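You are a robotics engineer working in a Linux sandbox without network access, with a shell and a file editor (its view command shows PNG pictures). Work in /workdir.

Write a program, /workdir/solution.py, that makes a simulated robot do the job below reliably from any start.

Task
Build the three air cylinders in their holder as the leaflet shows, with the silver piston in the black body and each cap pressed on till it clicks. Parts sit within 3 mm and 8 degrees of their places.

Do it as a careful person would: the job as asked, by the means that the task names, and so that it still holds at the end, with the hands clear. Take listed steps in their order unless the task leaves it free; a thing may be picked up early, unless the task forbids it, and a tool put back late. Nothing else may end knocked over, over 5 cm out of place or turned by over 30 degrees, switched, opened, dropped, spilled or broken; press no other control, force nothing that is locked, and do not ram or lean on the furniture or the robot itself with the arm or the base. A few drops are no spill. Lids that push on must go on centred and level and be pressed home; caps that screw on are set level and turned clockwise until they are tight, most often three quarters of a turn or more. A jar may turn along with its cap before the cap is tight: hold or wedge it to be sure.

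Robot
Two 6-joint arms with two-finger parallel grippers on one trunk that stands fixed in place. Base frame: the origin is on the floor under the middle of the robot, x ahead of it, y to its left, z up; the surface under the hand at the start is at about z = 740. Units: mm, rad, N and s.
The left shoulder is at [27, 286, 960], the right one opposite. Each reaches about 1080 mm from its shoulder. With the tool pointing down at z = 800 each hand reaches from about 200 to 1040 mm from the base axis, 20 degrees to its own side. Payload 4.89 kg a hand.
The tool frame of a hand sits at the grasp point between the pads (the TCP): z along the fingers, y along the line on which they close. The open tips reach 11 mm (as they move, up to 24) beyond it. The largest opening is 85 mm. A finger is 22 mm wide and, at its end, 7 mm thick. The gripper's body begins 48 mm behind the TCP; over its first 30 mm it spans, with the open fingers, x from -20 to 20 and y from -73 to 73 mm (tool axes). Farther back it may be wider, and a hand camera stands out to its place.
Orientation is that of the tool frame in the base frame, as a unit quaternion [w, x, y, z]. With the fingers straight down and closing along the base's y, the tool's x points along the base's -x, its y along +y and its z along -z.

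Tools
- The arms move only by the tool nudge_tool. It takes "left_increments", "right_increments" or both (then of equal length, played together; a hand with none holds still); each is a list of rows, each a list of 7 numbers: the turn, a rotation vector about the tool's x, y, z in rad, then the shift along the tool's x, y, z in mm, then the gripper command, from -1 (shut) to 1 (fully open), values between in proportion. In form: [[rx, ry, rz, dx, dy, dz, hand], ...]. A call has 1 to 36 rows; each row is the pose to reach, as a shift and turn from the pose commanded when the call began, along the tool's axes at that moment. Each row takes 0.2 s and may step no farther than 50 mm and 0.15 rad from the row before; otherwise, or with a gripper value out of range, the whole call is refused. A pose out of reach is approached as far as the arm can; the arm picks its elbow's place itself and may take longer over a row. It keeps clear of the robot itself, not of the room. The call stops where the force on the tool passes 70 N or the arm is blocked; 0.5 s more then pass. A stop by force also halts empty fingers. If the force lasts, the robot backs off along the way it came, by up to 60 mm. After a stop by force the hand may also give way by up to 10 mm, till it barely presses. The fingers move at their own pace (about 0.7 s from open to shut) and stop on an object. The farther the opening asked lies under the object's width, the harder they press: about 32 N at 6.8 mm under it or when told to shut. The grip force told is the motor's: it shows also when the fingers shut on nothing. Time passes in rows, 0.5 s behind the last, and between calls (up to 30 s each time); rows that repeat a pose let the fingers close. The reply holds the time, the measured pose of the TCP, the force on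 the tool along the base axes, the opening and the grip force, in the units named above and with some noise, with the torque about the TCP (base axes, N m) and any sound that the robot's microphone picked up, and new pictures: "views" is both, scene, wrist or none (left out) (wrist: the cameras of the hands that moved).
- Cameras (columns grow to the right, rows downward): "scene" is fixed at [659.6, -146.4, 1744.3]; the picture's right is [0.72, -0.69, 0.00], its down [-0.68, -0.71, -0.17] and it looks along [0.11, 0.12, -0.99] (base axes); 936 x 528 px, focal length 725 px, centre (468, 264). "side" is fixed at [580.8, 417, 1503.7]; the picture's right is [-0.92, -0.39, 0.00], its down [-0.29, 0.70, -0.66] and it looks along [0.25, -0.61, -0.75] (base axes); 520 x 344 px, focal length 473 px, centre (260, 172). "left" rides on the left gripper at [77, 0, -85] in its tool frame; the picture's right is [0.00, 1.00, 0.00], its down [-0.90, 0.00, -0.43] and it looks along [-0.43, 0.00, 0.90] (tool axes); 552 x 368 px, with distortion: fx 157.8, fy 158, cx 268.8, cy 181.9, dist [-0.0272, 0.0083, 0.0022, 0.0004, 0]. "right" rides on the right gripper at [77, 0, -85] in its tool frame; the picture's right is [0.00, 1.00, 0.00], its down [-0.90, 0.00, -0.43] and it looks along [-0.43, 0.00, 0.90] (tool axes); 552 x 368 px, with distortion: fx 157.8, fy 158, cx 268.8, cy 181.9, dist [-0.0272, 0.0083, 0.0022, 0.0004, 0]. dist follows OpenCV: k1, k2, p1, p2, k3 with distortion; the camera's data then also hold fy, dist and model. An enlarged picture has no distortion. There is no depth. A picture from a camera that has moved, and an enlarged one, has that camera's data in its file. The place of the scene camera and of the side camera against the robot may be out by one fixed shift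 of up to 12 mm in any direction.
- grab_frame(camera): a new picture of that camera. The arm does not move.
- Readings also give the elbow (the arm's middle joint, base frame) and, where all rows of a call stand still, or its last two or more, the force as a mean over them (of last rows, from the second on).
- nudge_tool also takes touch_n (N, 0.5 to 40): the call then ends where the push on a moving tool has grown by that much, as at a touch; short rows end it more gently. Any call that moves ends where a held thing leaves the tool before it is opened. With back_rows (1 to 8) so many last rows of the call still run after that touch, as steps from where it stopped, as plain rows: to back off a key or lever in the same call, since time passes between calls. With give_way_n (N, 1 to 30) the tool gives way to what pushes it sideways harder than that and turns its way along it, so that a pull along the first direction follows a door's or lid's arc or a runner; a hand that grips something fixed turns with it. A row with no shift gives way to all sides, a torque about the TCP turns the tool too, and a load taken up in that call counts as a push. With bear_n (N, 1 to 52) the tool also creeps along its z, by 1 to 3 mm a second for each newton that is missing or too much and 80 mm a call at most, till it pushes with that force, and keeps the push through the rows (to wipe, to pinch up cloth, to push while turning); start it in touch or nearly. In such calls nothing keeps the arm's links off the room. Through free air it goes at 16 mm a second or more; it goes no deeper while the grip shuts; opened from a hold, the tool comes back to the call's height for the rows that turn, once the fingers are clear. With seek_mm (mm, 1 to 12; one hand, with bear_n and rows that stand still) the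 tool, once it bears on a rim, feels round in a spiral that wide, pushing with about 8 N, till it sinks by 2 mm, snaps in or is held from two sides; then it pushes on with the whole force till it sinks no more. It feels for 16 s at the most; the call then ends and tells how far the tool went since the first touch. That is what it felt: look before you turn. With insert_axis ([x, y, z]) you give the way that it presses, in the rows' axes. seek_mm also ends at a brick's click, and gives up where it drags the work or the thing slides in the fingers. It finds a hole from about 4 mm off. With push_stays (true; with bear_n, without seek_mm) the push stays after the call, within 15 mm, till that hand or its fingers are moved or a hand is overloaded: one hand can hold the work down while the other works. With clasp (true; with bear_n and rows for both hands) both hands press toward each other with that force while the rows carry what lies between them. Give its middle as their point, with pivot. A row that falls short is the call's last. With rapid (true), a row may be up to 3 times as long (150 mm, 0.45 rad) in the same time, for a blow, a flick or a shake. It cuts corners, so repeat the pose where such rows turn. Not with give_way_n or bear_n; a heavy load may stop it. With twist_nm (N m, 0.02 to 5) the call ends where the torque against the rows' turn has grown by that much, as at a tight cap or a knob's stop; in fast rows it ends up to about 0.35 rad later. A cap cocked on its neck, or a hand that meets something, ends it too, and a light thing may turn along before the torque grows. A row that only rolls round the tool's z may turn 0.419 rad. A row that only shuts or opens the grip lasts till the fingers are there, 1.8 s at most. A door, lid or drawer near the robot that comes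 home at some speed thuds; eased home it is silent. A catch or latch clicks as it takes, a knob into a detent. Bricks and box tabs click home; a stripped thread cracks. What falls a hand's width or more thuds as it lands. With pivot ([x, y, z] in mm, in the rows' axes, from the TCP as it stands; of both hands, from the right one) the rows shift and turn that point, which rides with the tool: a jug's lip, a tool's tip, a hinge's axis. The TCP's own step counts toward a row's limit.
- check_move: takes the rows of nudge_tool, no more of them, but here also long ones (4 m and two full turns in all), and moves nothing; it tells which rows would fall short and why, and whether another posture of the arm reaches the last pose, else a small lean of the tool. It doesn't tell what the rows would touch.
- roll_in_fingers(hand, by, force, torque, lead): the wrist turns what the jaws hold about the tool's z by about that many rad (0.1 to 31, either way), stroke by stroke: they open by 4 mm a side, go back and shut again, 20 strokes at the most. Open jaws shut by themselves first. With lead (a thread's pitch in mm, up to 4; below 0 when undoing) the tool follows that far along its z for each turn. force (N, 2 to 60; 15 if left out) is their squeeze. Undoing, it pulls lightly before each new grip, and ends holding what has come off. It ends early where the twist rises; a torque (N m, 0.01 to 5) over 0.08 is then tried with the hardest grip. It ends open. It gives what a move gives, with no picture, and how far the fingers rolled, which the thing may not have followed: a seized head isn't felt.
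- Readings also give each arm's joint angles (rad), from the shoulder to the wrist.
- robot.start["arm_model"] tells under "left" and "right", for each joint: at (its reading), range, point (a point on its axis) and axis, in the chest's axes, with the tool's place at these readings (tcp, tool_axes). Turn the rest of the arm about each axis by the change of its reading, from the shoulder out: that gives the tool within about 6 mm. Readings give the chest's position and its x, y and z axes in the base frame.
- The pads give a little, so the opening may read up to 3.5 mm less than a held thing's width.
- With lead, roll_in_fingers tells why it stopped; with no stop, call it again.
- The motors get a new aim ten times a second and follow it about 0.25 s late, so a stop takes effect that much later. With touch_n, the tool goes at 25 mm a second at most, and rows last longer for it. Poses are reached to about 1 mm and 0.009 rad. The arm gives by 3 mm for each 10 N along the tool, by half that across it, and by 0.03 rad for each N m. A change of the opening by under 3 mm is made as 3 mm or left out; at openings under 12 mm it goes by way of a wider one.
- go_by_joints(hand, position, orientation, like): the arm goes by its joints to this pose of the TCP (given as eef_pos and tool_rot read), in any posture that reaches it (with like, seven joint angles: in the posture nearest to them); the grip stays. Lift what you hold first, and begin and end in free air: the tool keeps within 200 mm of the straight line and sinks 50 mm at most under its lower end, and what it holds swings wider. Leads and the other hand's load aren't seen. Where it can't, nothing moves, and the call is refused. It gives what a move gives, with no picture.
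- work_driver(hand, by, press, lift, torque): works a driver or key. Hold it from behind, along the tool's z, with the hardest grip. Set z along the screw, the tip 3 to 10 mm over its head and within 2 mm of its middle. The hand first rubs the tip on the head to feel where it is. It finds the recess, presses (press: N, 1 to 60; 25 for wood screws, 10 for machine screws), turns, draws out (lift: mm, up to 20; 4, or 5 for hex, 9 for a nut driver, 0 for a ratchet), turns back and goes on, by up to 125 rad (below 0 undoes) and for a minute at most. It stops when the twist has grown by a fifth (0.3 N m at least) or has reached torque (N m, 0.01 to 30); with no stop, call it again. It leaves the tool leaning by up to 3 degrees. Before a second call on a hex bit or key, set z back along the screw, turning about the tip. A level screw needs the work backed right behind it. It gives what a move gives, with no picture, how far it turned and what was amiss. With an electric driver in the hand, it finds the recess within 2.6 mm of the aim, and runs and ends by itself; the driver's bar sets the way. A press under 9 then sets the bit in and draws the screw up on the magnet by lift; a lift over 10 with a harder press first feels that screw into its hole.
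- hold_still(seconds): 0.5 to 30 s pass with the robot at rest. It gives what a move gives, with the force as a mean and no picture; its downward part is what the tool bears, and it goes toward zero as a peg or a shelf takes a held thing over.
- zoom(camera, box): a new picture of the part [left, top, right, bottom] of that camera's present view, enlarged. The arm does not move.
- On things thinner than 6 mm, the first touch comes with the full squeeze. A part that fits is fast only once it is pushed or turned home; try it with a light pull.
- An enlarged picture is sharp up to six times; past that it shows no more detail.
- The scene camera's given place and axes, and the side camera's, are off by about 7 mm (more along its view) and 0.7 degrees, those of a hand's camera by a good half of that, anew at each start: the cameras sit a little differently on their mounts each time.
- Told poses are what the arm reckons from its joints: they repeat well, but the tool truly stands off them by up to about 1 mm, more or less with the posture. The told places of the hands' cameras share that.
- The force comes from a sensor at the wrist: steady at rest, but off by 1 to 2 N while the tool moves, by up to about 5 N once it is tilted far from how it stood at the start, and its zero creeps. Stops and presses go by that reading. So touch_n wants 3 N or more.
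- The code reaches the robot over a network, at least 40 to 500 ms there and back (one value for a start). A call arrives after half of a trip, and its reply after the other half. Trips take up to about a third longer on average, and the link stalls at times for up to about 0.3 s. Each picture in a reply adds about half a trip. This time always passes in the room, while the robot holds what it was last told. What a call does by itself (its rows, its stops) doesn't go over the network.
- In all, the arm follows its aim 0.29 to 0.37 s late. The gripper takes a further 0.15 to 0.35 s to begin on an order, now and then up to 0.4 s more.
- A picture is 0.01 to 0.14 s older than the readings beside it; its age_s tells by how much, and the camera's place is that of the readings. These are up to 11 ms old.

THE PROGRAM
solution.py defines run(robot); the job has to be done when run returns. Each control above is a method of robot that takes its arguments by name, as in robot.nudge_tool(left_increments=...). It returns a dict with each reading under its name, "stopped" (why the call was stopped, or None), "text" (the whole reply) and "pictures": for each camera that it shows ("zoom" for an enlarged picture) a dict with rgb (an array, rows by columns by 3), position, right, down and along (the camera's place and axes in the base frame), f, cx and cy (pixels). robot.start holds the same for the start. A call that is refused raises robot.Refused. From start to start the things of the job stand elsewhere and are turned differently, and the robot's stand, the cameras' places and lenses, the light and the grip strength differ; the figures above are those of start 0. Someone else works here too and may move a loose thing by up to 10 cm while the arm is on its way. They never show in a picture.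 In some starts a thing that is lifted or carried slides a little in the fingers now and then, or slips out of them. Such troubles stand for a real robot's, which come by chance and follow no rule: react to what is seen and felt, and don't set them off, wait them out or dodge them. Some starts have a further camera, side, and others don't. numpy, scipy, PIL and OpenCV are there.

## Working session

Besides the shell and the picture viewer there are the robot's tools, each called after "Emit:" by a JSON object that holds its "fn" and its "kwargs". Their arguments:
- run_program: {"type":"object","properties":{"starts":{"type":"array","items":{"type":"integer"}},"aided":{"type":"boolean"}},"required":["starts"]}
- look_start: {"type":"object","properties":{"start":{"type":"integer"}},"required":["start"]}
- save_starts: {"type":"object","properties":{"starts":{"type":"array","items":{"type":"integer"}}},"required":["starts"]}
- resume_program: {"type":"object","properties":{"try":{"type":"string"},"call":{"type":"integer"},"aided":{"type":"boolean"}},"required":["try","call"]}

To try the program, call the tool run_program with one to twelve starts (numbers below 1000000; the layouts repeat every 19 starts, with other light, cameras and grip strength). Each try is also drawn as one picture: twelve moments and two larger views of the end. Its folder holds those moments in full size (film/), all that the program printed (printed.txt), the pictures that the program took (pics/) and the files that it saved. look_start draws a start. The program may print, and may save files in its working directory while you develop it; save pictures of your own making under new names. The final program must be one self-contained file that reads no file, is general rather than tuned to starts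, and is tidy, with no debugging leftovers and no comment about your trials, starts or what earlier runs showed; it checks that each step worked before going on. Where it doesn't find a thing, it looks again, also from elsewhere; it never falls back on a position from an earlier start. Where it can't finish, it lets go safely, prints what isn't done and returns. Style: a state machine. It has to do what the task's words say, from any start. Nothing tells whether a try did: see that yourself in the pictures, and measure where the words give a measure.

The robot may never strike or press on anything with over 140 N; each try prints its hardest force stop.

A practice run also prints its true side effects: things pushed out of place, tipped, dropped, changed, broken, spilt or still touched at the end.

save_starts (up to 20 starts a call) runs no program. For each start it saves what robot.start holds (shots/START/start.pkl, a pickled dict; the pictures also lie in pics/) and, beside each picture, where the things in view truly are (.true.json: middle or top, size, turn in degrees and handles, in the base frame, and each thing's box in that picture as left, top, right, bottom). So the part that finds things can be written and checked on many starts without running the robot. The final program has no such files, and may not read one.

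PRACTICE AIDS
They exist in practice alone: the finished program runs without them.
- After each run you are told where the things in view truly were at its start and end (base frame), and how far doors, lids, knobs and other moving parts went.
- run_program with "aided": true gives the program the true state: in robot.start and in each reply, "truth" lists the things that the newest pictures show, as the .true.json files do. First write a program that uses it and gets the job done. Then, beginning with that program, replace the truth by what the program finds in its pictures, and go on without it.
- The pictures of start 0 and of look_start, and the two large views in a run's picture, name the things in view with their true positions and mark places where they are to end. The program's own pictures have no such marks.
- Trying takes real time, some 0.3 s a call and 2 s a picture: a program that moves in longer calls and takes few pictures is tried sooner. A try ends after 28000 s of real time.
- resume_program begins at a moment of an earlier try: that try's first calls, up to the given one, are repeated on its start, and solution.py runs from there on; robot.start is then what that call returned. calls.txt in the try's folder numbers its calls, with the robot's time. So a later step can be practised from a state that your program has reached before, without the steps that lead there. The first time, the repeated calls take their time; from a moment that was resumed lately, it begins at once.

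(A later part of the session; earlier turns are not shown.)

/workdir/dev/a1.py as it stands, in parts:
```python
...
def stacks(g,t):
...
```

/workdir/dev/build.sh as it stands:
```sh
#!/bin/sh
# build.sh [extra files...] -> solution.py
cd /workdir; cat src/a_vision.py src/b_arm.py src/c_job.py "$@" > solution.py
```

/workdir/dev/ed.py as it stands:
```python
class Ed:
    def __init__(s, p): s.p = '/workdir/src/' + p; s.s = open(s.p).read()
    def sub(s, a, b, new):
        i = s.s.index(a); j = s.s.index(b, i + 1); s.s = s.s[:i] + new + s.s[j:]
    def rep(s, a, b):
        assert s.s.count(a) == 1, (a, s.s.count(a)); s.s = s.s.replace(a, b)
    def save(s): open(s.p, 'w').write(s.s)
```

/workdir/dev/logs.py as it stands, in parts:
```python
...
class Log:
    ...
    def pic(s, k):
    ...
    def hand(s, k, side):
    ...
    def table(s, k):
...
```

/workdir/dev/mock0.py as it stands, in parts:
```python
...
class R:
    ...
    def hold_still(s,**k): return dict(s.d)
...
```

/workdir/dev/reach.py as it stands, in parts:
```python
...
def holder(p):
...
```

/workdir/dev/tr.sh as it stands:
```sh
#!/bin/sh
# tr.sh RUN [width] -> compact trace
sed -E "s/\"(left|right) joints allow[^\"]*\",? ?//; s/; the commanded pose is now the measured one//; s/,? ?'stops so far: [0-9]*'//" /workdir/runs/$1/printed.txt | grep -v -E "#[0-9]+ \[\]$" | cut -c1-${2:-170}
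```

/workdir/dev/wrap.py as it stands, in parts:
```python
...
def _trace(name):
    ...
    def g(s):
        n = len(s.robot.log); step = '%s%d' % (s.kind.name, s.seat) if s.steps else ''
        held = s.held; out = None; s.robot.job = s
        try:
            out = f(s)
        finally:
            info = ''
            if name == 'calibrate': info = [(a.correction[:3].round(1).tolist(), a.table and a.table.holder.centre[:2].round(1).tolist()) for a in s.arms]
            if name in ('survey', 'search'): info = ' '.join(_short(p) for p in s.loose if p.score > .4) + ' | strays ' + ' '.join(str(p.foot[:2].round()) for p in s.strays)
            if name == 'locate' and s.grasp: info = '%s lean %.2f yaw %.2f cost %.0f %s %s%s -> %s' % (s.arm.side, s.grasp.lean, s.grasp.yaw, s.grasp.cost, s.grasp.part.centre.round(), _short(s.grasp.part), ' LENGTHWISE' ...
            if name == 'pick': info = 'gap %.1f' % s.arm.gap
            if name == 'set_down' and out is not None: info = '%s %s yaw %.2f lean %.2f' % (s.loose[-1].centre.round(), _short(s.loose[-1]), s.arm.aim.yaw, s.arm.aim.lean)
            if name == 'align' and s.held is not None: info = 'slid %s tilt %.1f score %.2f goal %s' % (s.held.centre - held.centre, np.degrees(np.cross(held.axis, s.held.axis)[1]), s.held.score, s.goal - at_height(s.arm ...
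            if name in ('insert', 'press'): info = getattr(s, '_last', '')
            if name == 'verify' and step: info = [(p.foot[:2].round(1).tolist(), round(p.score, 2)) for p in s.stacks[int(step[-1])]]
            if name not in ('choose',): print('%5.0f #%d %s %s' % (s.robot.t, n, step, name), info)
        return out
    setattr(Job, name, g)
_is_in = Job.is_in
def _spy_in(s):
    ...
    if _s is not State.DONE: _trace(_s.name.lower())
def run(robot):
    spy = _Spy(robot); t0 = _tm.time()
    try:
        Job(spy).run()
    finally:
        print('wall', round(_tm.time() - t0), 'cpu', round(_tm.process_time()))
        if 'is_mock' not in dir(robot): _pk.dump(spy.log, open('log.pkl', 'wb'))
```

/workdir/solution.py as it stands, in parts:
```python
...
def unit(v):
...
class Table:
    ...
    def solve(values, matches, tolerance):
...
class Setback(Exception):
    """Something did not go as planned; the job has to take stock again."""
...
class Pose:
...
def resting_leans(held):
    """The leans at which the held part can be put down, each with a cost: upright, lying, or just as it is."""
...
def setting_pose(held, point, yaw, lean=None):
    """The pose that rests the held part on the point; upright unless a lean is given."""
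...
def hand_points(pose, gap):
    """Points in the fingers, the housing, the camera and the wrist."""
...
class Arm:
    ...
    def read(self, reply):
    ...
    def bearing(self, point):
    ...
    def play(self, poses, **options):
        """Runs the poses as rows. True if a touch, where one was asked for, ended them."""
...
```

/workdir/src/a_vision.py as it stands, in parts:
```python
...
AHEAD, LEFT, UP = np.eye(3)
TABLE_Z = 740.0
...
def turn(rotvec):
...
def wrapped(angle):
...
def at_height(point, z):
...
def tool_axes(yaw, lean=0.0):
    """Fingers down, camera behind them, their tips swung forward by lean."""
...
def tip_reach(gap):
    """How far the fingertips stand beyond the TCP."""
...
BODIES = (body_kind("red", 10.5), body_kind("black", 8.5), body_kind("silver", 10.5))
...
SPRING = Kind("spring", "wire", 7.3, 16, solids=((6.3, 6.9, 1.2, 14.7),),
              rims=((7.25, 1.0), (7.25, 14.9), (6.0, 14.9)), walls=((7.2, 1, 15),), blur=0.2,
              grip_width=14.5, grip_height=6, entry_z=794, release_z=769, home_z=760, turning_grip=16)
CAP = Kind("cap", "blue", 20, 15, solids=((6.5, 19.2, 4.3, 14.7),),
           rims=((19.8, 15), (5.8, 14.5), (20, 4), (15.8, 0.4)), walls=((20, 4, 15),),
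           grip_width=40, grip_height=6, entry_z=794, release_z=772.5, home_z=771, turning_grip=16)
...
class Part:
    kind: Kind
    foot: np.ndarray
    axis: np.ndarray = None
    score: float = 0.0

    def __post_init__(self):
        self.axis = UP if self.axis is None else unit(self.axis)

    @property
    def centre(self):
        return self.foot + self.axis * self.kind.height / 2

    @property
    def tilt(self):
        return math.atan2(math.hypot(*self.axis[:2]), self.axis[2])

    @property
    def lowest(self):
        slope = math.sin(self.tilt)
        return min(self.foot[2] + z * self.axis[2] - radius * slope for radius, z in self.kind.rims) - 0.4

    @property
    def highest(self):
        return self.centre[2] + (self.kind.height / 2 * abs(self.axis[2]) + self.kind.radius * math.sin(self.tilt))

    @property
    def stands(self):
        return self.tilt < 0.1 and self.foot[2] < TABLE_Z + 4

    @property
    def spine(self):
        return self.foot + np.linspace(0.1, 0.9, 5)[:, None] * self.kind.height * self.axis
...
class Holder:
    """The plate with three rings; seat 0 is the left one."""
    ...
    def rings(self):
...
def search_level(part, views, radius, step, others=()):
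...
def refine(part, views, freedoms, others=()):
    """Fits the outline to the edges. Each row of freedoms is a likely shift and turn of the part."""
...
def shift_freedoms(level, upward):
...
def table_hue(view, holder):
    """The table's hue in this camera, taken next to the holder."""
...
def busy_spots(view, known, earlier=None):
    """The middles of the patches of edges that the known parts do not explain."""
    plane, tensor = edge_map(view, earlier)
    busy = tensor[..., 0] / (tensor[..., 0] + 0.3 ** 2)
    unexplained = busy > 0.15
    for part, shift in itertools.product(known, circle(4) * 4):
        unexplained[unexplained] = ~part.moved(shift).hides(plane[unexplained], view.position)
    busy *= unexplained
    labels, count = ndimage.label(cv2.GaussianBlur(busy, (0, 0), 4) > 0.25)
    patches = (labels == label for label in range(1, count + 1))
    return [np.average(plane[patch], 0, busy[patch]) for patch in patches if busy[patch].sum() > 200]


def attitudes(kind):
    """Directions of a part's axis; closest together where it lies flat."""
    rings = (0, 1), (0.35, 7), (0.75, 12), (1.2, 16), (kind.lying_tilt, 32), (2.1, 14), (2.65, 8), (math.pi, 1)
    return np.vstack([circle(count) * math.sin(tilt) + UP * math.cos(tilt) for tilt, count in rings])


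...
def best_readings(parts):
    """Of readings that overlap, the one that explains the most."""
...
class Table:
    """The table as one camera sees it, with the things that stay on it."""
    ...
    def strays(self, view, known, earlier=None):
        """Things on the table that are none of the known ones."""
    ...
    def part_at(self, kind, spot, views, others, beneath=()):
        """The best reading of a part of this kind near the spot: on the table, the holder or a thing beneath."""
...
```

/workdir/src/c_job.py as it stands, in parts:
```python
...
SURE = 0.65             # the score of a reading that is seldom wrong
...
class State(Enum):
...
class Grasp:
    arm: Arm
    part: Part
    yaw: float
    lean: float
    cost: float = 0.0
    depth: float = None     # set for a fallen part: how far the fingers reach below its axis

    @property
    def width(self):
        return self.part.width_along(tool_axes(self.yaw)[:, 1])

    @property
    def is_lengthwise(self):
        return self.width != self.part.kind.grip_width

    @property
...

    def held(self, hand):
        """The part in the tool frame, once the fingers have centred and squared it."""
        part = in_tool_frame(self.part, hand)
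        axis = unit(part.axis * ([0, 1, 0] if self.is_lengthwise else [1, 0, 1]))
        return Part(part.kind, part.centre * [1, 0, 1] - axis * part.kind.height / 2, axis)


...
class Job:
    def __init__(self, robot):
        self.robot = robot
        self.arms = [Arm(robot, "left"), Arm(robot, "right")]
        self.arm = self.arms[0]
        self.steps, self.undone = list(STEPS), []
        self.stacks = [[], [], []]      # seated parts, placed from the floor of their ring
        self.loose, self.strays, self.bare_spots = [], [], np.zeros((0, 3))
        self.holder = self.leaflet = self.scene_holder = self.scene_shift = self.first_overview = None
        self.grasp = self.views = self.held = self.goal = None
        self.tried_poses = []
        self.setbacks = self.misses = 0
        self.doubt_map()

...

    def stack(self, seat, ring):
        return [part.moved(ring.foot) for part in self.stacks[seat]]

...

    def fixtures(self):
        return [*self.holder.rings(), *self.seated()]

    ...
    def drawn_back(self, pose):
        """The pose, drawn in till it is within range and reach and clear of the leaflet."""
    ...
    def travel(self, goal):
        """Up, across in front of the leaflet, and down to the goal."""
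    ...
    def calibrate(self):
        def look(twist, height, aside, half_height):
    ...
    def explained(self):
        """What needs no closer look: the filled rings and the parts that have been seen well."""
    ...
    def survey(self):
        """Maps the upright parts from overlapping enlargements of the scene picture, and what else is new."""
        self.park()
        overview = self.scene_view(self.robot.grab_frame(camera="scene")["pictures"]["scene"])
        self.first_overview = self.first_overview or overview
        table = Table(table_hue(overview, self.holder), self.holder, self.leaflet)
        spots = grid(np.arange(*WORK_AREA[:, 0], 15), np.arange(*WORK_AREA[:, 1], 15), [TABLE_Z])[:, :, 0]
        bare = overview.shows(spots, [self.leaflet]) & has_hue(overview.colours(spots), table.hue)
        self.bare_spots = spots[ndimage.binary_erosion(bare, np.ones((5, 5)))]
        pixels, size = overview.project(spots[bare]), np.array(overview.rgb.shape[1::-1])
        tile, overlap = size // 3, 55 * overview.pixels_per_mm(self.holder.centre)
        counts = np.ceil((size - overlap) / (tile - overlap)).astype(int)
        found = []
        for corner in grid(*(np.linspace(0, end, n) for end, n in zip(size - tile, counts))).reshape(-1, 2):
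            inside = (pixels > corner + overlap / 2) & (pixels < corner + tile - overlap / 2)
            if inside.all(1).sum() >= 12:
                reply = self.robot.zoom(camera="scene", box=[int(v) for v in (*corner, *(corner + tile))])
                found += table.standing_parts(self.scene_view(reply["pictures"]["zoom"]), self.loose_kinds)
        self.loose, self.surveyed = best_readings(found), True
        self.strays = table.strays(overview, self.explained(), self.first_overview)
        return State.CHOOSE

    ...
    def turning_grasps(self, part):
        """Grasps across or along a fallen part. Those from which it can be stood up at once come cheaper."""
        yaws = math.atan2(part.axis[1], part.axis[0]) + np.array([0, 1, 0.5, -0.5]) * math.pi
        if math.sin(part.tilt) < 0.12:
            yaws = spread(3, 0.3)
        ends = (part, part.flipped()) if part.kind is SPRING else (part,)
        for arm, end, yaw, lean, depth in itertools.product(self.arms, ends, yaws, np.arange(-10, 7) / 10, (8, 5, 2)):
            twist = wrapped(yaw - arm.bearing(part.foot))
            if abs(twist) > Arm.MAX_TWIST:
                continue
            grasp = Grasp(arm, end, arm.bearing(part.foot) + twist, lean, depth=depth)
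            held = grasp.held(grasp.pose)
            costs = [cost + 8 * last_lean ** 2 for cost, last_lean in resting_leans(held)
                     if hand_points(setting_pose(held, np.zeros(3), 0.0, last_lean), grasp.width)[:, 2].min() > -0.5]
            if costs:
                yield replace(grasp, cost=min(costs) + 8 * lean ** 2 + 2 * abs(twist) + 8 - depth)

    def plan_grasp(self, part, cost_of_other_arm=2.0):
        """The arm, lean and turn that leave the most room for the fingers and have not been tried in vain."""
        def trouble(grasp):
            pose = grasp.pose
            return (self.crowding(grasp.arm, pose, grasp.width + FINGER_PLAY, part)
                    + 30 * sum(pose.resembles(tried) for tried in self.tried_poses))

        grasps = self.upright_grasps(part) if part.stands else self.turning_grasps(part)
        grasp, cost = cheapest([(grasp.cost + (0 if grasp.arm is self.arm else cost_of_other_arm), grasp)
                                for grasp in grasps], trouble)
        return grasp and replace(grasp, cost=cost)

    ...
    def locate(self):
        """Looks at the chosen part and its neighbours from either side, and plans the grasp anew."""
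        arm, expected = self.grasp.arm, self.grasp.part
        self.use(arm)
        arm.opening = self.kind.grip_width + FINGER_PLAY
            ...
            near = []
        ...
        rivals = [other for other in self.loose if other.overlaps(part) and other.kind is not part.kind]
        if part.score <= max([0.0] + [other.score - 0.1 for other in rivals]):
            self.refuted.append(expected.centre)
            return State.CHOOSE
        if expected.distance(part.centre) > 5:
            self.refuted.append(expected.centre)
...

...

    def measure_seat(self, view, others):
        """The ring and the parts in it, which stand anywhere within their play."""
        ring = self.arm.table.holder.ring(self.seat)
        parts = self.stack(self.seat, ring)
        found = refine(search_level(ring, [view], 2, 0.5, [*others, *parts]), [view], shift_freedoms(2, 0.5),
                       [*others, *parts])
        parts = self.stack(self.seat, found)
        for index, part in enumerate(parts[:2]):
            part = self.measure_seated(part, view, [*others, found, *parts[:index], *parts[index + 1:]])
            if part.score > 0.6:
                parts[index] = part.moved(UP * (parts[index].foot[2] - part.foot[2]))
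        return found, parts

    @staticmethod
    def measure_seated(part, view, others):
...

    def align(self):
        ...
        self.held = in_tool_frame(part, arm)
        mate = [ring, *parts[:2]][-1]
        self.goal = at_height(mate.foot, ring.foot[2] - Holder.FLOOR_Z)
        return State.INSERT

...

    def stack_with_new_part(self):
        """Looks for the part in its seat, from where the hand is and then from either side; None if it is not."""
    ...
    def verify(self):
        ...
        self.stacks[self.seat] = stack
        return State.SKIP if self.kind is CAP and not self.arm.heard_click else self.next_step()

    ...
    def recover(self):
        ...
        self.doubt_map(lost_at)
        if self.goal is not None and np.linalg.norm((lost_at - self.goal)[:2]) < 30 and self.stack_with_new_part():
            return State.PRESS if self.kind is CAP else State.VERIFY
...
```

View /workdir/out/a.png

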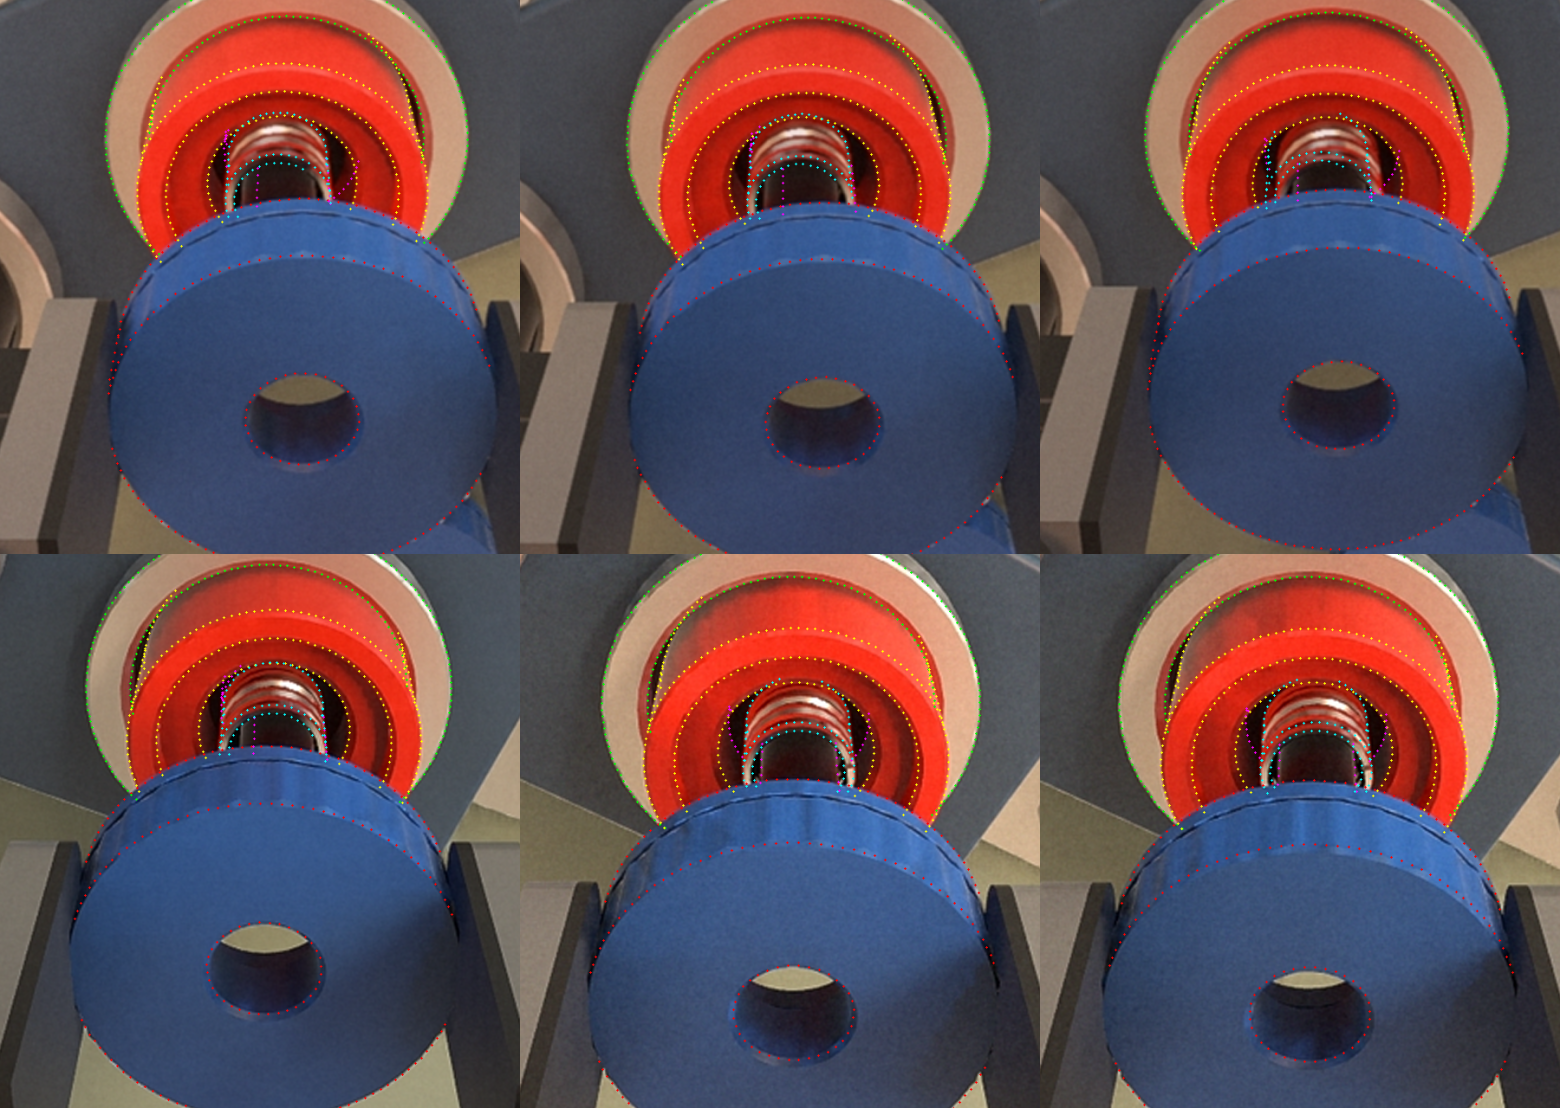

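```bash
cd /workdir && rm -rf src_v3 && cp -r src src_v3 && cd dev && python - <<'E'
from ed import Ed
e=Ed('c_job.py')
# stacks hold kinds only
e.rep("self.stacks = [[], [], []]      # seated parts, placed from the floor of their ring","self.stacks = [[], [], []]      # the kinds of part that are home in each seat")
e.sub("    def stack(self, seat, ring):","    def fixtures",'''    def stack(self, seat, floor):
        return [Part(kind, floor + UP * (kind.home_z - Holder.FLOOR_Z)) for kind in self.stacks[seat]]

    def seated(self):
        return [part for seat, ring in enumerate(self.holder.rings()) for part in self.stack(seat, ring.foot)]

''')
e.sub("    def measure_seat(self","    @staticmethod",'''    def measure_seat(self, view, others):
        """The ring and the parts in it. These go with the body, which stands anywhere within its play."""
        ring = self.arm.table.holder.ring(self.seat)
        blockers = [*others, *self.stack(self.seat, ring.foot)]
        ring = refine(search_level(ring, [view], 2, 0.5, blockers), [view], shift_freedoms(2, 0.5), blockers)
        parts = self.stack(self.seat, ring.foot)
        if parts:
            body = self.measure_seated(parts[0], view, [*others, ring, *parts[1:]])
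            if body.score > 0.6 and np.linalg.norm(body.foot - ring.foot) < 1.8:
                parts = self.stack(self.seat, at_height(body.foot, ring.foot[2]))
        return ring, parts

''')
e.rep('''        mate = [ring, *parts[:2]][-1]
        self.goal = at_height(mate.foot, ring.foot[2] - Holder.FLOOR_Z)''','''        self.goal = at_height([ring, *parts][-1].foot, ring.foot[2] - Holder.FLOOR_Z)''')
e.sub("    def stack_with_new_part","        return State.SKIP if self.kind is CAP",'''    def is_home(self):
        """Looks for the part in its seat, from where the hand is and then from either side."""
        arm, kind = self.arm, self.kind
        for twist in (None, 0.7, -0.7):
            if twist is not None:
                self.travel(self.drawn_back(Pose(self.goal + UP * 842, arm.bearing(self.goal) + twist)))
            view = arm.look(self.goal + UP * 775, 35)
            ring, parts = self.measure_seat(view, [Part(kind, self.goal + UP * kind.home_z)])
            home = at_height([ring, *parts][-1].foot, ring.foot[2] + kind.home_z - Holder.FLOOR_Z)
            new = self.measure_seated(Part(kind, home), view, [ring, *parts])
            if new.score > (0.85 if kind is SPRING else 0.65) and np.linalg.norm(new.foot - home) < 3:
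                return True
        return False

    def verify(self):
        if not self.is_home():
            self.goal = None
            raise Setback(f"the {self.kind.name} is not seen in its place")
        self.stacks[self.seat].append(self.kind)
''')
e.rep("< 30 and self.stack_with_new_part():","< 30 and self.is_home():")
# off-centre grasps
e.rep('''    depth: float = None     # set for a fallen part: how far the fingers reach below its axis
''','''    depth: float = None     # set for a fallen part: how far the fingers reach below its axis
    offset: float = 0.0     # and how far they stand ahead of their usual place on it
''')
e.sub('''    @property
    def pose(self):''','    def held(self, hand)','''    @property
    def hold(self):
        part = self.part
        return part.centre if self.is_lengthwise else part.foot + part.axis * part.kind.turning_grip

    @property
    def pose(self):
        part, axes, tip = self.part, tool_axes(self.yaw, self.lean), tip_reach(self.width)
        if self.depth is None:
            height = part.kind.grip_height + 6 * math.cos(self.lean) + 11 * math.sin(self.lean)
            return Pose(part.foot + UP * height - axes[:, 2] * (tip - 6), self.yaw, self.lean)
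        corner = at_height(self.hold + np.cross(axes[:, 1], UP) * self.offset,
                           max(self.hold[2] - self.depth, part.lowest + 1.5, TABLE_Z + 1.5))
        return Pose(corner - axes @ [11 * np.clip(self.lean / 0.3, -1, 1), 0, tip], self.yaw, self.lean)

''')
e.sub("        for arm, end, yaw, lean, depth in itertools","    def plan_grasp",'''        for end, yaw, lean, depth, offset in itertools.product(ends, yaws, np.arange(-10, 7) / 10, (8, 5, 2),
                                                               (0, 8, -8)):
            grasp = Grasp(self.arm, end, yaw, lean, depth=depth, offset=offset)
            pose = grasp.pose
            across, _, along = (grasp.hold - pose.position) @ pose.axes
            held, bite = grasp.held(pose), tip_reach(grasp.width) - along
            if abs(across) > 11 or bite < 1:
                continue
            costs = [cost + 8 * last_lean ** 2 for cost, last_lean in resting_leans(held)
                     if hand_points(setting_pose(held, np.zeros(3), 0.0, last_lean), grasp.width)[:, 2].min() > -0.5]
            for arm in self.arms:
                twist = wrapped(yaw - arm.bearing(part.foot))
                if costs and abs(twist) <= Arm.MAX_TWIST:
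                    cost = min(costs) + 8 * lean ** 2 + 2 * abs(twist) + 8 - bite + 0.5 * abs(offset)
                    yield replace(grasp, arm=arm, yaw=arm.bearing(part.foot) + twist, cost=cost)

''')
# fallen parts stay on the map until a look refutes them
e.rep('''        self.loose, self.surveyed = best_readings(found), True
''','''        fallen = [part for part in self.loose if not part.stands and part.score > SURE]
        self.loose, self.surveyed = best_readings(found + fallen), True
''')
e.rep('''        if part.score <= max([0.0] + [other.score - 0.1 for other in rivals]):
            self.refuted.append(expected.centre)
            return State.CHOOSE
''','''        self.loose = [other for other in self.loose if other is not expected]
        if part.score <= max([0.0] + [other.score - 0.1 for other in rivals]):
            self.refuted.append(expected.centre)
            return State.CHOOSE
''')
e.save()
e=Ed('a_vision.py')
e.sub('''    patches = (labels == label''','def attitudes','''    density, spots = cv2.GaussianBlur(busy, (0, 0), 8), []
    for patch in (labels == label for label in range(1, count + 1)):
        points, weights = plane[patch], busy[patch]
        weights = weights * (np.linalg.norm(points - points[density[patch].argmax()], axis=1) < 45)
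        if weights.sum() > 200:
            spots.append(np.average(points, 0, weights))
    return spots


''')
e.save()
s=open('wrap.py').read()
a=s.index("            if name == 'verify' and step:"); b=s.index("\n",a)
s=s[:a]+"            if name == 'verify' and step: info = '%s %.2f' % (s._seen.foot[:2].round(1), s._seen.score)"+s[b:]
s=s.replace("_is_in = Job.is_in","""_measure = Job.measure_seated
def _spy_measure(s, *a):
    s._seen = _measure(*a); return s._seen
Job.measure_seated = _spy_measure
_is_in = Job.is_in""")
s=s.replace("' LENGTHWISE' * bool(s.grasp.is_lengthwise)","' LENGTHWISE' * bool(s.grasp.is_lengthwise) + ' off %d' % s.grasp.offset * bool(s.grasp.offset)")
s=s.replace("        Job(spy).run()","        _make(spy).run()").replace("def run(robot):","_make = Job\ndef run(robot):")
open('wrap.py','w').write(s)
E
sh build.sh; cat > p1.py <<'E'
from logs import *
import solution as S, time
np.set_printoptions(suppress=True,precision=1)
def job(g):
    st=dict(g.L[0][2]); st['pictures']={c:dict(p,rgb=cv2.imdecode(p['rgb'],1)) for c,p in st['pictures'].items()}
    J=S.Job(type('R',(),dict(start=st))()); J.holder=g.holder; J.leaflet=g.leaflet; J.arm=J.arms[1]; return J
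if __name__=='__main__':
    g=Log('009_start41').calibrate(S); J=job(g)
    J.steps=J.steps[4:]; J.stacks=[[S.BODIES[0],S.BLACK_PISTON],[S.BODIES[1]],[S.BODIES[2]]]
    p=g.table(171).part_at(S.SILVER_PISTON,np.array([968,-70,750.]),[g.view(171),g.view(173)],[]); print(p.centre,p.axis.round(2))
    for i in range(5):
        t=time.time(); gr=J.plan_grasp(p,15); q=gr.pose; J.tried_poses.append(q)
        print('%.1fs'%(time.time()-t),gr.arm.side,gr.lean,'%.2f'%gr.yaw,gr.depth,gr.offset,'%.0f'%gr.cost,[q.position+q.axes@[x,0,S.tip_reach(40)] for x in (11,-11)])
    fr=[k for k in range(len(g.L)) if g.L[k][0]=='grab_frame']; v0=g.view(fr[1])
    for k in fr[3:]:
        v=g.view(k); T=S.Table(S.table_hue(v,g.holder),g.holder,g.leaflet)
        print(k,[s.foot[:2] for s in T.strays(v,J.explained(),v0)])
    for k in (263,265): print(k,[s.foot[:2] for s in g.table(k).strays(g.view(k),J.explained())])
E
python p1.py
```

```text
[968.7 -67.9 747. ] [ 0.1  1.  -0.1]
0.4s right 0.4 -0.14 5 -8 115 [array([960.7, -66.8, 742. ]), array([980.8, -69.7, 750.6])]
0.5s right 0.4 -0.14 5 -8 145 [array([960.7, -66.8, 742. ]), array([980.8, -69.7, 750.6])]
0.5s right 0.4 -0.14 5 -8 175 [array([960.7, -66.8, 742. ]), array([980.8, -69.7, 750.6])]
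0.5s right 0.4 -0.14 5 -8 205 [array([960.7, -66.8, 742. ]), array([980.8, -69.7, 750.6])]
0.6s right 0.4 -0.14 5 -8 235 [array([960.7, -66.8, 742. ]), array([980.8, -69.7, 750.6])]
157 [array([966.4, -70.9])]
179 [array([966.2, -71.1])]
201 [array([966.2, -71.2])]
223 [array([971.5, -73.2])]
245 [array([971.8, -73.3])]
328 [array([972. , -73.3])]
263 [array([924.4,  46.9]), array([969.6, -74.1])]
265 [array([969.6, -78.8])]
```

```bash
cd /workdir/dev && cat > mkresume.py <<'E'
"""mkresume.py RUN DONE -> dev/resume.py: lets the program begin in the middle of that run, with DONE steps behind it"""
from logs import *
g=Log(sys.argv[1]); st=g.L[0][2]
def plain(x):
    if isinstance(x,dict): return {k:plain(v) for k,v in x.items() if k not in('rgb','text','truth')}
    if isinstance(x,(list,tuple,np.ndarray)): return [plain(v) for v in x]
    return x.item() if isinstance(x,np.generic) else x
open('/workdir/dev/resume.py','w').write('''

_START = %r
_DONE = %d
def _make(spy):
    now = spy.start; spy.start = _START
    for p in _START['pictures'].values(): p['rgb'] = np.zeros((368, 552, 3), np.uint8)
    job = Job(spy)
    r = spy.hold_still(seconds=0.5)
    for arm in job.arms:
        arm.read(r); y, z = arm.axes[:, 1], arm.axes[:, 2]; yaw = math.atan2(-y[0], y[1])
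        arm.aim = Pose(arm.position, yaw, math.atan2(z @ turn(UP * yaw) @ AHEAD, -z[2])); arm.aim_axes = arm.axes
        arm.opening = min(85, arm.gap)
    for seat, kind in job.steps[:_DONE]: job.stacks[seat].append(kind)
    job.steps = job.steps[_DONE:]
    return job
''' % (plain(st), int(sys.argv[2])))
E
python mkresume.py 009_start41 0 && cd .. && sh dev/build.sh dev/wrap.py dev/resume.py && python -c "import solution; print(solution._START.keys())" && grep -n -E "^ *(47|48|49|155|156) " runs/009_start41/calls.txt | cut -c1-150
```

```text
dict_keys(['stopped', 'time', 'left_eef_pos', 'left_tool_rot', 'left_contact_force', 'left_wrist_torque', 'left_finger_gap', 'left_grip_force', 'left_joint angles', 'left_elbow', 'right_eef_pos', 'right_tool_rot', 'right_contact_force', 'right_wrist_torque', 'right_finger_gap', 'right_grip_force', 'right_joint angles', 'right_elbow', 'chest position', 'chest axes', 'pictures', 'arm_model'])
47:47 114.8 s nudge_tool
48:48 116.4 s nudge_tool
49:49 117.7 s nudge_tool
155:155 384.2 s zoom
156:156 388.9 s nudge_tool
```

Emit:
{"fn": "resume_program", "kwargs": {"try": "009_start41", "call": 49}}

```text
start 41: the program ran to its end; ended at 1240 s after 509 calls; force stops 0; side effects: none; picture: runs/010_start41/film.png
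truly, at the start (base frame, mm): red cylinder body middle [713.0, 185.0, 752.0], turned -95.0 degrees; black piston middle [918.0, 62.0, 760.0], turned -121.0 degrees; return spring middle [819.0, 102.0, 748.0], turned 148.0 degrees; black cylinder body middle [828.0, 156.0, 752.0], turned 125.0 degrees; silver piston middle [885.0, -55.0, 760.0], turned 40.0 degrees; return spring middle [720.0, -297.0, 748.0], turned 11.0 degrees; silver cylinder body middle [768.0, -358.0, 752.0], turned 110.0 degrees; black piston middle [921.0, -278.0, 760.0], turned 126.0 degrees; return spring middle [905.0, -339.0, 748.0], turned 157.0 degrees; blue cylinder cap middle [753.0, -20.0, 747.0], turned -30.0 degrees; blue cylinder cap middle [766.0, -188.0, 747.0], turned 58.0 degrees; blue cylinder cap middle [664.0, -158.0, 747.0], turned -42.0 degrees; folded teal t-shirt middle [796.0, 449.0, 792.0], turned -90.0 degrees; folded teal t-shirt middle [804.0, 449.0, 771.0], turned -89.0 degrees; folded teal t-shirt middle [792.0, 454.0, 750.0], turned -91.0 degrees
truly, at the end (base frame, mm): red cylinder body middle [840.0, -40.0, 762.0], turned -120.0 degrees; black piston middle [841.0, -181.0, 774.0], turned -131.0 degrees; return spring middle [819.0, 102.0, 748.0], turned 148.0 degrees; black cylinder body middle [840.0, -111.0, 763.0], turned 110.0 degrees; silver piston middle [971.0, -64.0, 747.0], turned 168.0 degrees; return spring middle [841.0, -180.0, 768.0], turned 19.0 degrees; silver cylinder body middle [840.0, -181.0, 762.0], turned 123.0 degrees; black piston middle [840.0, -40.0, 774.0], turned 140.0 degrees; return spring middle [840.0, -40.0, 768.0], turned 156.0 degrees; blue cylinder cap middle [840.0, -40.0, 779.0], turned -34.0 degrees; blue cylinder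 cap middle [840.0, -181.0, 779.0], turned 61.0 degrees; blue cylinder cap middle [664.0, -158.0, 747.0], turned -42.0 degrees
#394 silver piston1 pick gap 52.3
Setback in pick: the fingers met something on their way to the silver piston
 1008 #397 silver piston1 recover 
 1013 #398 silver piston1 survey cca:0.87 cca:0.85 cca:0.84 bpi:0.75 spi/96:0.79 ssp:0.80 ssp:0.79 ssp:0.76 | strays [881. -67.] [979. -51.]
 1043 #412 silver piston1 locate right lean 0.60 yaw -0.21 cost 372 [971. -63. 747.] spi/96:0.81 LENGTHWISE -> PICK
 1054 #416 silver piston1 pick gap 52.3
Setback in pick: the fingers met something on their way to the silver piston
 1055 #419 silver piston1 recover 
 1055 #420 silver piston1 skip 
 1061 #420 black piston2 locate right lean 0.35 yaw 0.51 cost 21 [918.  63. 760.] bpi:0.90 -> PICK
 1072 #424 black piston2 pick gap 10.1
 1076 #428 black piston2 align slid [0.1  0.03 0.32] tilt 0.0 score 0.96 goal [0.69 0.   0.28]
 1089 #430 black piston2 insert off [  0.36  -0.11 753.53]
 1089 #435 black piston2 verify [ 840.7 -180. ] 0.89
 1095 #436 spring0 locate right lean 0.00 yaw 0.10 cost 0 [ 906. -338.  748.] ssp:1.04 -> PICK
 1103 #440 spring0 pick gap 14.9
 1108 #444 spring0 align slid [0.09 0.01 0.1 ] tilt -0.0 score 1.03 goal [0.36 0.3  0.17]
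 1123 #446 spring0 insert off [ -0.11  -0.03 768.28]
 1123 #453 spring0 verify [839.5 -39.2] 1.18
 1129 #454 spring2 locate right lean 0.00 yaw 0.18 cost 0 [ 721. -296.  748.] ssp:1.04 -> PICK
 1138 #458 spring2 pick gap 14.4
 1141 #462 spring2 align slid [ 0.05 -0.17  0.08] tilt -0.0 score 1.11 goal [ 0.59 -0.02  0.28]
 1156 #464 spring2 insert off [  1.04   0.14 768.44]
 1156 #471 spring2 verify [ 840.1 -180.3] 1.07
 1162 #472 cap0 locate right lean 0.00 yaw 0.52 cost 0 [753. -20. 747.] cca:0.96 -> PICK
 1176 #476 cap0 pick gap 40.1
 1178 #480 cap0 align slid [-0.25 -0.14  0.19] tilt 0.1 score 0.94 goal [-0.29  0.48  0.16]
 1190 #482 cap0 insert off [ -0.    -0.08 771.82]
      #487 ['heard: snap']
 1196 #487 cap0 press off [ -0.    -0.08 771.82]
 1196 #490 cap0 verify [840.4 -39. ] 0.99
 1202 #491 cap2 locate right lean 0.00 yaw 0.32 cost 0 [ 766. -188.  748.] cca:0.97 -> PICK
 1216 #495 cap2 pick gap 39.1
 1218 #499 cap2 align slid [-0.13 -0.07  0.32] tilt 0.1 score 0.96 goal [ 0.52 -0.4   0.14]
 1226 #501 cap2 insert off [  0.07   0.06 771.89]
      #504 ['heard: snap']
 1234 #504 cap2 press off [  0.07   0.06 771.89]
 1234 #507 cap2 verify [ 840.4 -180.1] 0.96
 1240 #508  finish 
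Not done: silver piston of the middle cylinder.
Not done: spring of the middle cylinder.
Not done: cap of the middle cylinder.
wall 2046 cpu 367
```

```bash
cd /workdir && sh dev/tr.sh 010_start41 150 | grep -v -E " survey | recover " | sed -n 1,50p; cd dev; python - <<'E'
from logs import *
import solution as S
np.set_printoptions(suppress=True,precision=1)
g=Log('010_start41').calibrate(S); print(g.leaflet)
for t in g.T:
    if t['state']=='pick' and t['kind']=='silver piston':
        k=t['end']-1
        name,kw,r=g.L[k]; side='right' if 'right_increments' in kw else 'left'; rows=np.array(kw[side+'_increments'])
        p0,a0,_=g.hand(k-1,side); p,a,gap=g.hand(k,side)
        goal=p0+a0@rows[-1,3:6]; tip=S.tip_reach(gap)
        print(k,r['stopped'][:17],len(rows),'goal',goal,'got',p,'F',r[side+'_contact_force'],'T',r[side+'_wrist_torque'],[p+a@[x,sy*(gap/2+3),tip] for sy in(-1,1) for x in (-11,)])
E
```

```text
  124 #2 red body0 find_holder 
  169 #4 red body0 calibrate [([0.5, 3.9, 2.9], [839.3, -111.5]), ([1.7, 2.3, 2.8], [839.9, -109.7])]
  205 #39 red body0 search rbo/33:0.89 bbo:0.88 cca:0.85 cca:0.85 cca:0.83 bpi:0.81 sbo:0.58 bpi:0.74 ssp:0.80 ssp:0.73 ssp:0.68 ssp:0.48 | strays 
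  218 #41 red body0 locate right lean 0.00 yaw -0.18 cost 4 [885. -55. 761.] rbo/33:0.94 -> PICK
  238 #45 red body0 pick gap 39.6
  249 #49 red body0 set_down [670. -50. 752.] rbo:0.70 yaw 0.55 lean 0.57
  254 #53 red body0 locate right lean 0.00 yaw 0.55 cost 0 [671. -50. 752.] rbo:0.94 -> PICK
  266 #57 red body0 pick gap 39.6
  270 #61 red body0 align slid [ 0.28 -0.28  0.42] tilt -0.1 score 0.98 goal [ 0.02 -0.    0.11]
  282 #63 red body0 insert off [  0.58   0.23 749.57]
  282 #68 red body0 verify [840.4 -39.4] 0.98
  294 #69 black body1 locate left lean 0.15 yaw -0.33 cost 9 [828. 154. 752.] bbo:0.86 -> PICK
  308 #74 black body1 pick gap 39.6
  312 #78 black body1 align slid [-0.5  -0.47 -0.18] tilt -0.0 score 0.92 goal [ 0.29 -0.09 -0.1 ]
  324 #80 black body1 insert off [  0.59  -0.38 749.94]
  324 #85 black body1 verify [ 839.8 -111.9] 0.96
  336 #86 silver body2 locate right lean 0.00 yaw 0.09 cost 0 [ 769. -358.  752.] sbo:0.89 -> PICK
  349 #91 silver body2 pick gap 39.6
  353 #95 silver body2 align slid [-0.25 -0.22 -0.05] tilt 0.0 score 0.92 goal [0.5  0.05 0.19]
  365 #97 silver body2 insert off [  0.58  -0.18 749.74]
  365 #102 silver body2 verify [ 840.5 -179.9] 0.95
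  371 #103 black piston0 locate right lean 0.00 yaw 0.16 cost 0 [ 921. -277.  760.] bpi:0.95 -> PICK
  384 #107 black piston0 pick gap 10.1
  388 #111 black piston0 align slid [-0.41 -0.18  0.11] tilt -0.2 score 0.96 goal [0.69 0.5  0.23]
  400 #113 black piston0 insert off [  0.67   0.07 753.47]
  400 #118 black piston0 verify [841.2 -39.3] 0.87
  407 #119 silver piston1 locate right lean 0.60 yaw -0.04 cost 57 [ 972. -338.  760.] spi:0.49 -> CHOOSE
  445 #137 silver piston1 locate right lean 0.00 yaw 0.02 cost 23 [881. -68. 750.] uth:0.00 -> CHOOSE
  455 #141 silver piston1 search cca:0.87 cca:0.86 cca:0.84 bpi:0.75 ssp:0.78 ssp:0.76 ssp:0.75 ssp:0.43 | strays [881. -68.]
  466 #143 silver piston1 search cca:0.95 cca:0.88 cca:0.84 bpi:0.75 ssp:0.78 ssp:0.76 ssp:0.75 ssp:0.43 | strays [881. -68.]
  472 #145 silver piston1 search cca:0.95 cca:0.88 cca:0.84 bpi:0.75 ssp:0.78 ssp:0.76 ssp:0.75 spi/95:0.67 | strays [881. -68.]
  484 #147 silver piston1 locate right lean 0.40 yaw -0.14 cost 100 [969. -68. 747.] spi/96:0.79 LENGTHWISE off -8 -> PICK
  495 #151 silver piston1 pick gap 52.3
Setback in pick: the fingers met something on their way to the silver piston
  531 #169 silver piston1 locate right lean 0.40 yaw -0.14 cost 134 [969. -68. 747.] spi/96:0.82 LENGTHWISE off -8 -> PICK
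  542 #173 silver piston1 pick gap 52.3
Setback in pick: the fingers met something on their way to the silver piston
  580 #191 silver piston1 locate right lean 0.40 yaw -0.14 cost 164 [969. -68. 747.] spi/96:0.79 LENGTHWISE off -8 -> PICK
  592 #195 silver piston1 pick gap 52.3
Setback in pick: the fingers met something on their way to the silver piston
  628 #213 silver piston1 locate right lean 0.40 yaw -0.14 cost 193 [969. -68. 747.] spi/97:0.78 LENGTHWISE off -8 -> PICK
  639 #217 silver piston1 pick gap 52.3
Setback in pick: the fingers met something on their way to the silver piston
  675 #235 silver piston1 locate right lean 0.40 yaw -0.14 cost 217 [968. -68. 747.] spi/96:0.80 LENGTHWISE off -8 -> PICK
      #242 ['stopped in row 1 (right hand): the held thing left the tool']
  686 #239 silver piston1 pick gap 32.4
Setback in pick: stopped in row 1 (right hand): the held thing left the tool
  719 #258 silver piston1 locate right lean 0.60 yaw -0.21 cost 160 [971. -63. 747.] spi/96:0.75 LENGTHWISE -> PICK
  730 #262 silver piston1 pick gap 52.3
Setback in pick: the fingers met something on their way to the silver piston
Leaflet(x=np.float64(978.9257712412002), y=np.float64(-137.69262396045852), yaw=np.float64(-0.04))
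153 stopped in row 7  7 goal [961.8 -66.7 767. ] got [961.8 -67.  772.1] F [0.4, 0.2, 0.0] T [0.03, 0.1, -0.03] [array([975.8, -98.3, 757.4]), array([983.8, -40.6, 757.6])]
175 stopped in row 7  7 goal [962.5 -67.1 766.8] got [962.2 -66.6 772.2] F [0.6, 0.2, 0.4] T [0.03, 0.12, -0.01] [array([976.2, -98. , 757.6]), array([984.3, -40.2, 757.7])]
197 stopped in row 7  7 goal [963.1 -66.9 767.3] got [963.2 -66.2 772.6] F [0.5, -0.6, 0.9] T [0.1, 0.1, -0.02] [array([977.3, -97.5, 758. ]), array([985.2, -39.7, 758.2])]
219 stopped in row 7  7 goal [963.  -66.9 766.8] got [962.8 -66.5 771.1] F [-0.1, 0.1, 0.1] T [0.01, 0.08, -0.02] [array([976.9, -97.8, 756.5]), array([984.8, -40. , 756.8])]
242 stopped in row 1  1 goal [961.1 -66.8 767.9] got [961.3 -66.5 771.1] F [0.2, -0.2, 1.6] T [0.03, 0.07, -0.03] [array([977.8, -87.9, 753.8]), array([983. , -49.9, 754.2])]
264 stopped in row 6  7 goal [967.8 -61.8 769.7] got [968.1 -61.9 779.6] F [0.3, 0.0, 0.7] T [0.06, 0.07, -0.04] [array([982.4, -94.6, 768.8]), array([994.4, -37.6, 769.2])]
286 stopped in row 6  7 goal [967.5 -62.3 769.2] got [968.1 -62.3 778.1] F [1.1, 0.0, -0.1] T [0.02, 0.08, -0.06] [array([982.4, -95. , 767.2]), array([994.4, -38. , 767.7])]
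308 stopped in row 7  7 goal [967.9 -62.  768.9] got [967.8 -61.3 774.8] F [0.7, -0.4, 1.0] T [0.07, 0.12, -0.04] [array([982.1, -94. , 764. ]), array([994. , -36.9, 764.2])]
330 stopped in row 7  7 goal [967.7 -62.3 770.1] got [968.1 -61.4 774.2] F [0.2, 0.1, 1.4] T [0.09, 0.09, 0.0] [array([982.5, -94.1, 763.5]), array([994.4, -37. , 763.8])]
352 stopped in row 7  7 goal [968.1 -61.9 769.3] got [967.6 -61.2 772.8] F [0.4, 0.2, 0.4] T [0.0, 0.15, -0.06] [array([982.2, -93.8, 762.1]), array([993.7, -36.7, 762.4])]
374 stopped in row 7  7 goal [967.7 -61.9 769.9] got [967.3 -61.6 772.4] F [-0.1, 0.1, 0.5] T [0.07, 0.07, 0.01] [array([981.7, -94.2, 761.5]), array([993.3, -37.1, 761.7])]
396 stopped in row 7  7 goal [967.4 -61.9 769.5] got [967.3 -61.1 771.9] F [0.1, 0.3, 0.6] T [0.01, 0.14, -0.06] [array([981.9, -93.7, 761. ]), array([993.3, -36.5, 761.4])]
418 stopped in row 7  7 goal [967.3 -61.9 769.2] got [967.2 -61.8 771.9] F [0.1, -0.1, 0.7] T [0.01, 0.09, -0.04] [array([981.4, -94.6, 761.2]), array([993.4, -37.5, 761.1])]
```

```bash
cd /workdir/dev; python - <<'E'
from logs import *
import solution as S
np.set_printoptions(suppress=True,precision=1)
g=Log('009_start41').calibrate(S)
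def ray(k,px):
    v=g.view(k); px=np.array(px)*[552/780,368/480]; return v.position,S.unit(v.axes@[*((px-v.middle)/v.focal),1])
def tri(obs):
    A=np.zeros((3,3));b=np.zeros(3)
    for k,px in obs:
        p,d=ray(k,px); M=np.eye(3)-np.outer(d,d); A+=M; b+=M@p
    x=np.linalg.solve(A,b); return x,[np.linalg.norm(np.cross(x-ray(k,px)[0],ray(k,px)[1])).round(1) for k,px in obs]
print(tri([(171,(490,316)),(173,(527,316)),(175,(690,276))]))
print(tri([(171,(517,404)),(173,(538,410))]))
print(g.view(175).position, g.view(171).position)
im=g.pic(175)['rgb']; im2=g.pic(173)['rgb']
cv2.imwrite('/workdir/out/a.png',np.vstack([cv2.resize(im[90:270],None,fx=2.8,fy=2.8,interpolation=cv2.INTER_CUBIC),cv2.resize(im2[90:270],None,fx=2.8,fy=2.8,interpolation=cv2.INTER_CUBIC)])[...,::-1])
E
```

```text
(array([979.2, -32.6, 751.1]), [np.float64(0.4), np.float64(0.6), np.float64(0.8)])
(array([990.5, -24.9, 771.8]), [np.float64(0.4), np.float64(0.4)])
[858.9 -51.  819.3] [ 891.7 -149.7  897.6]
```

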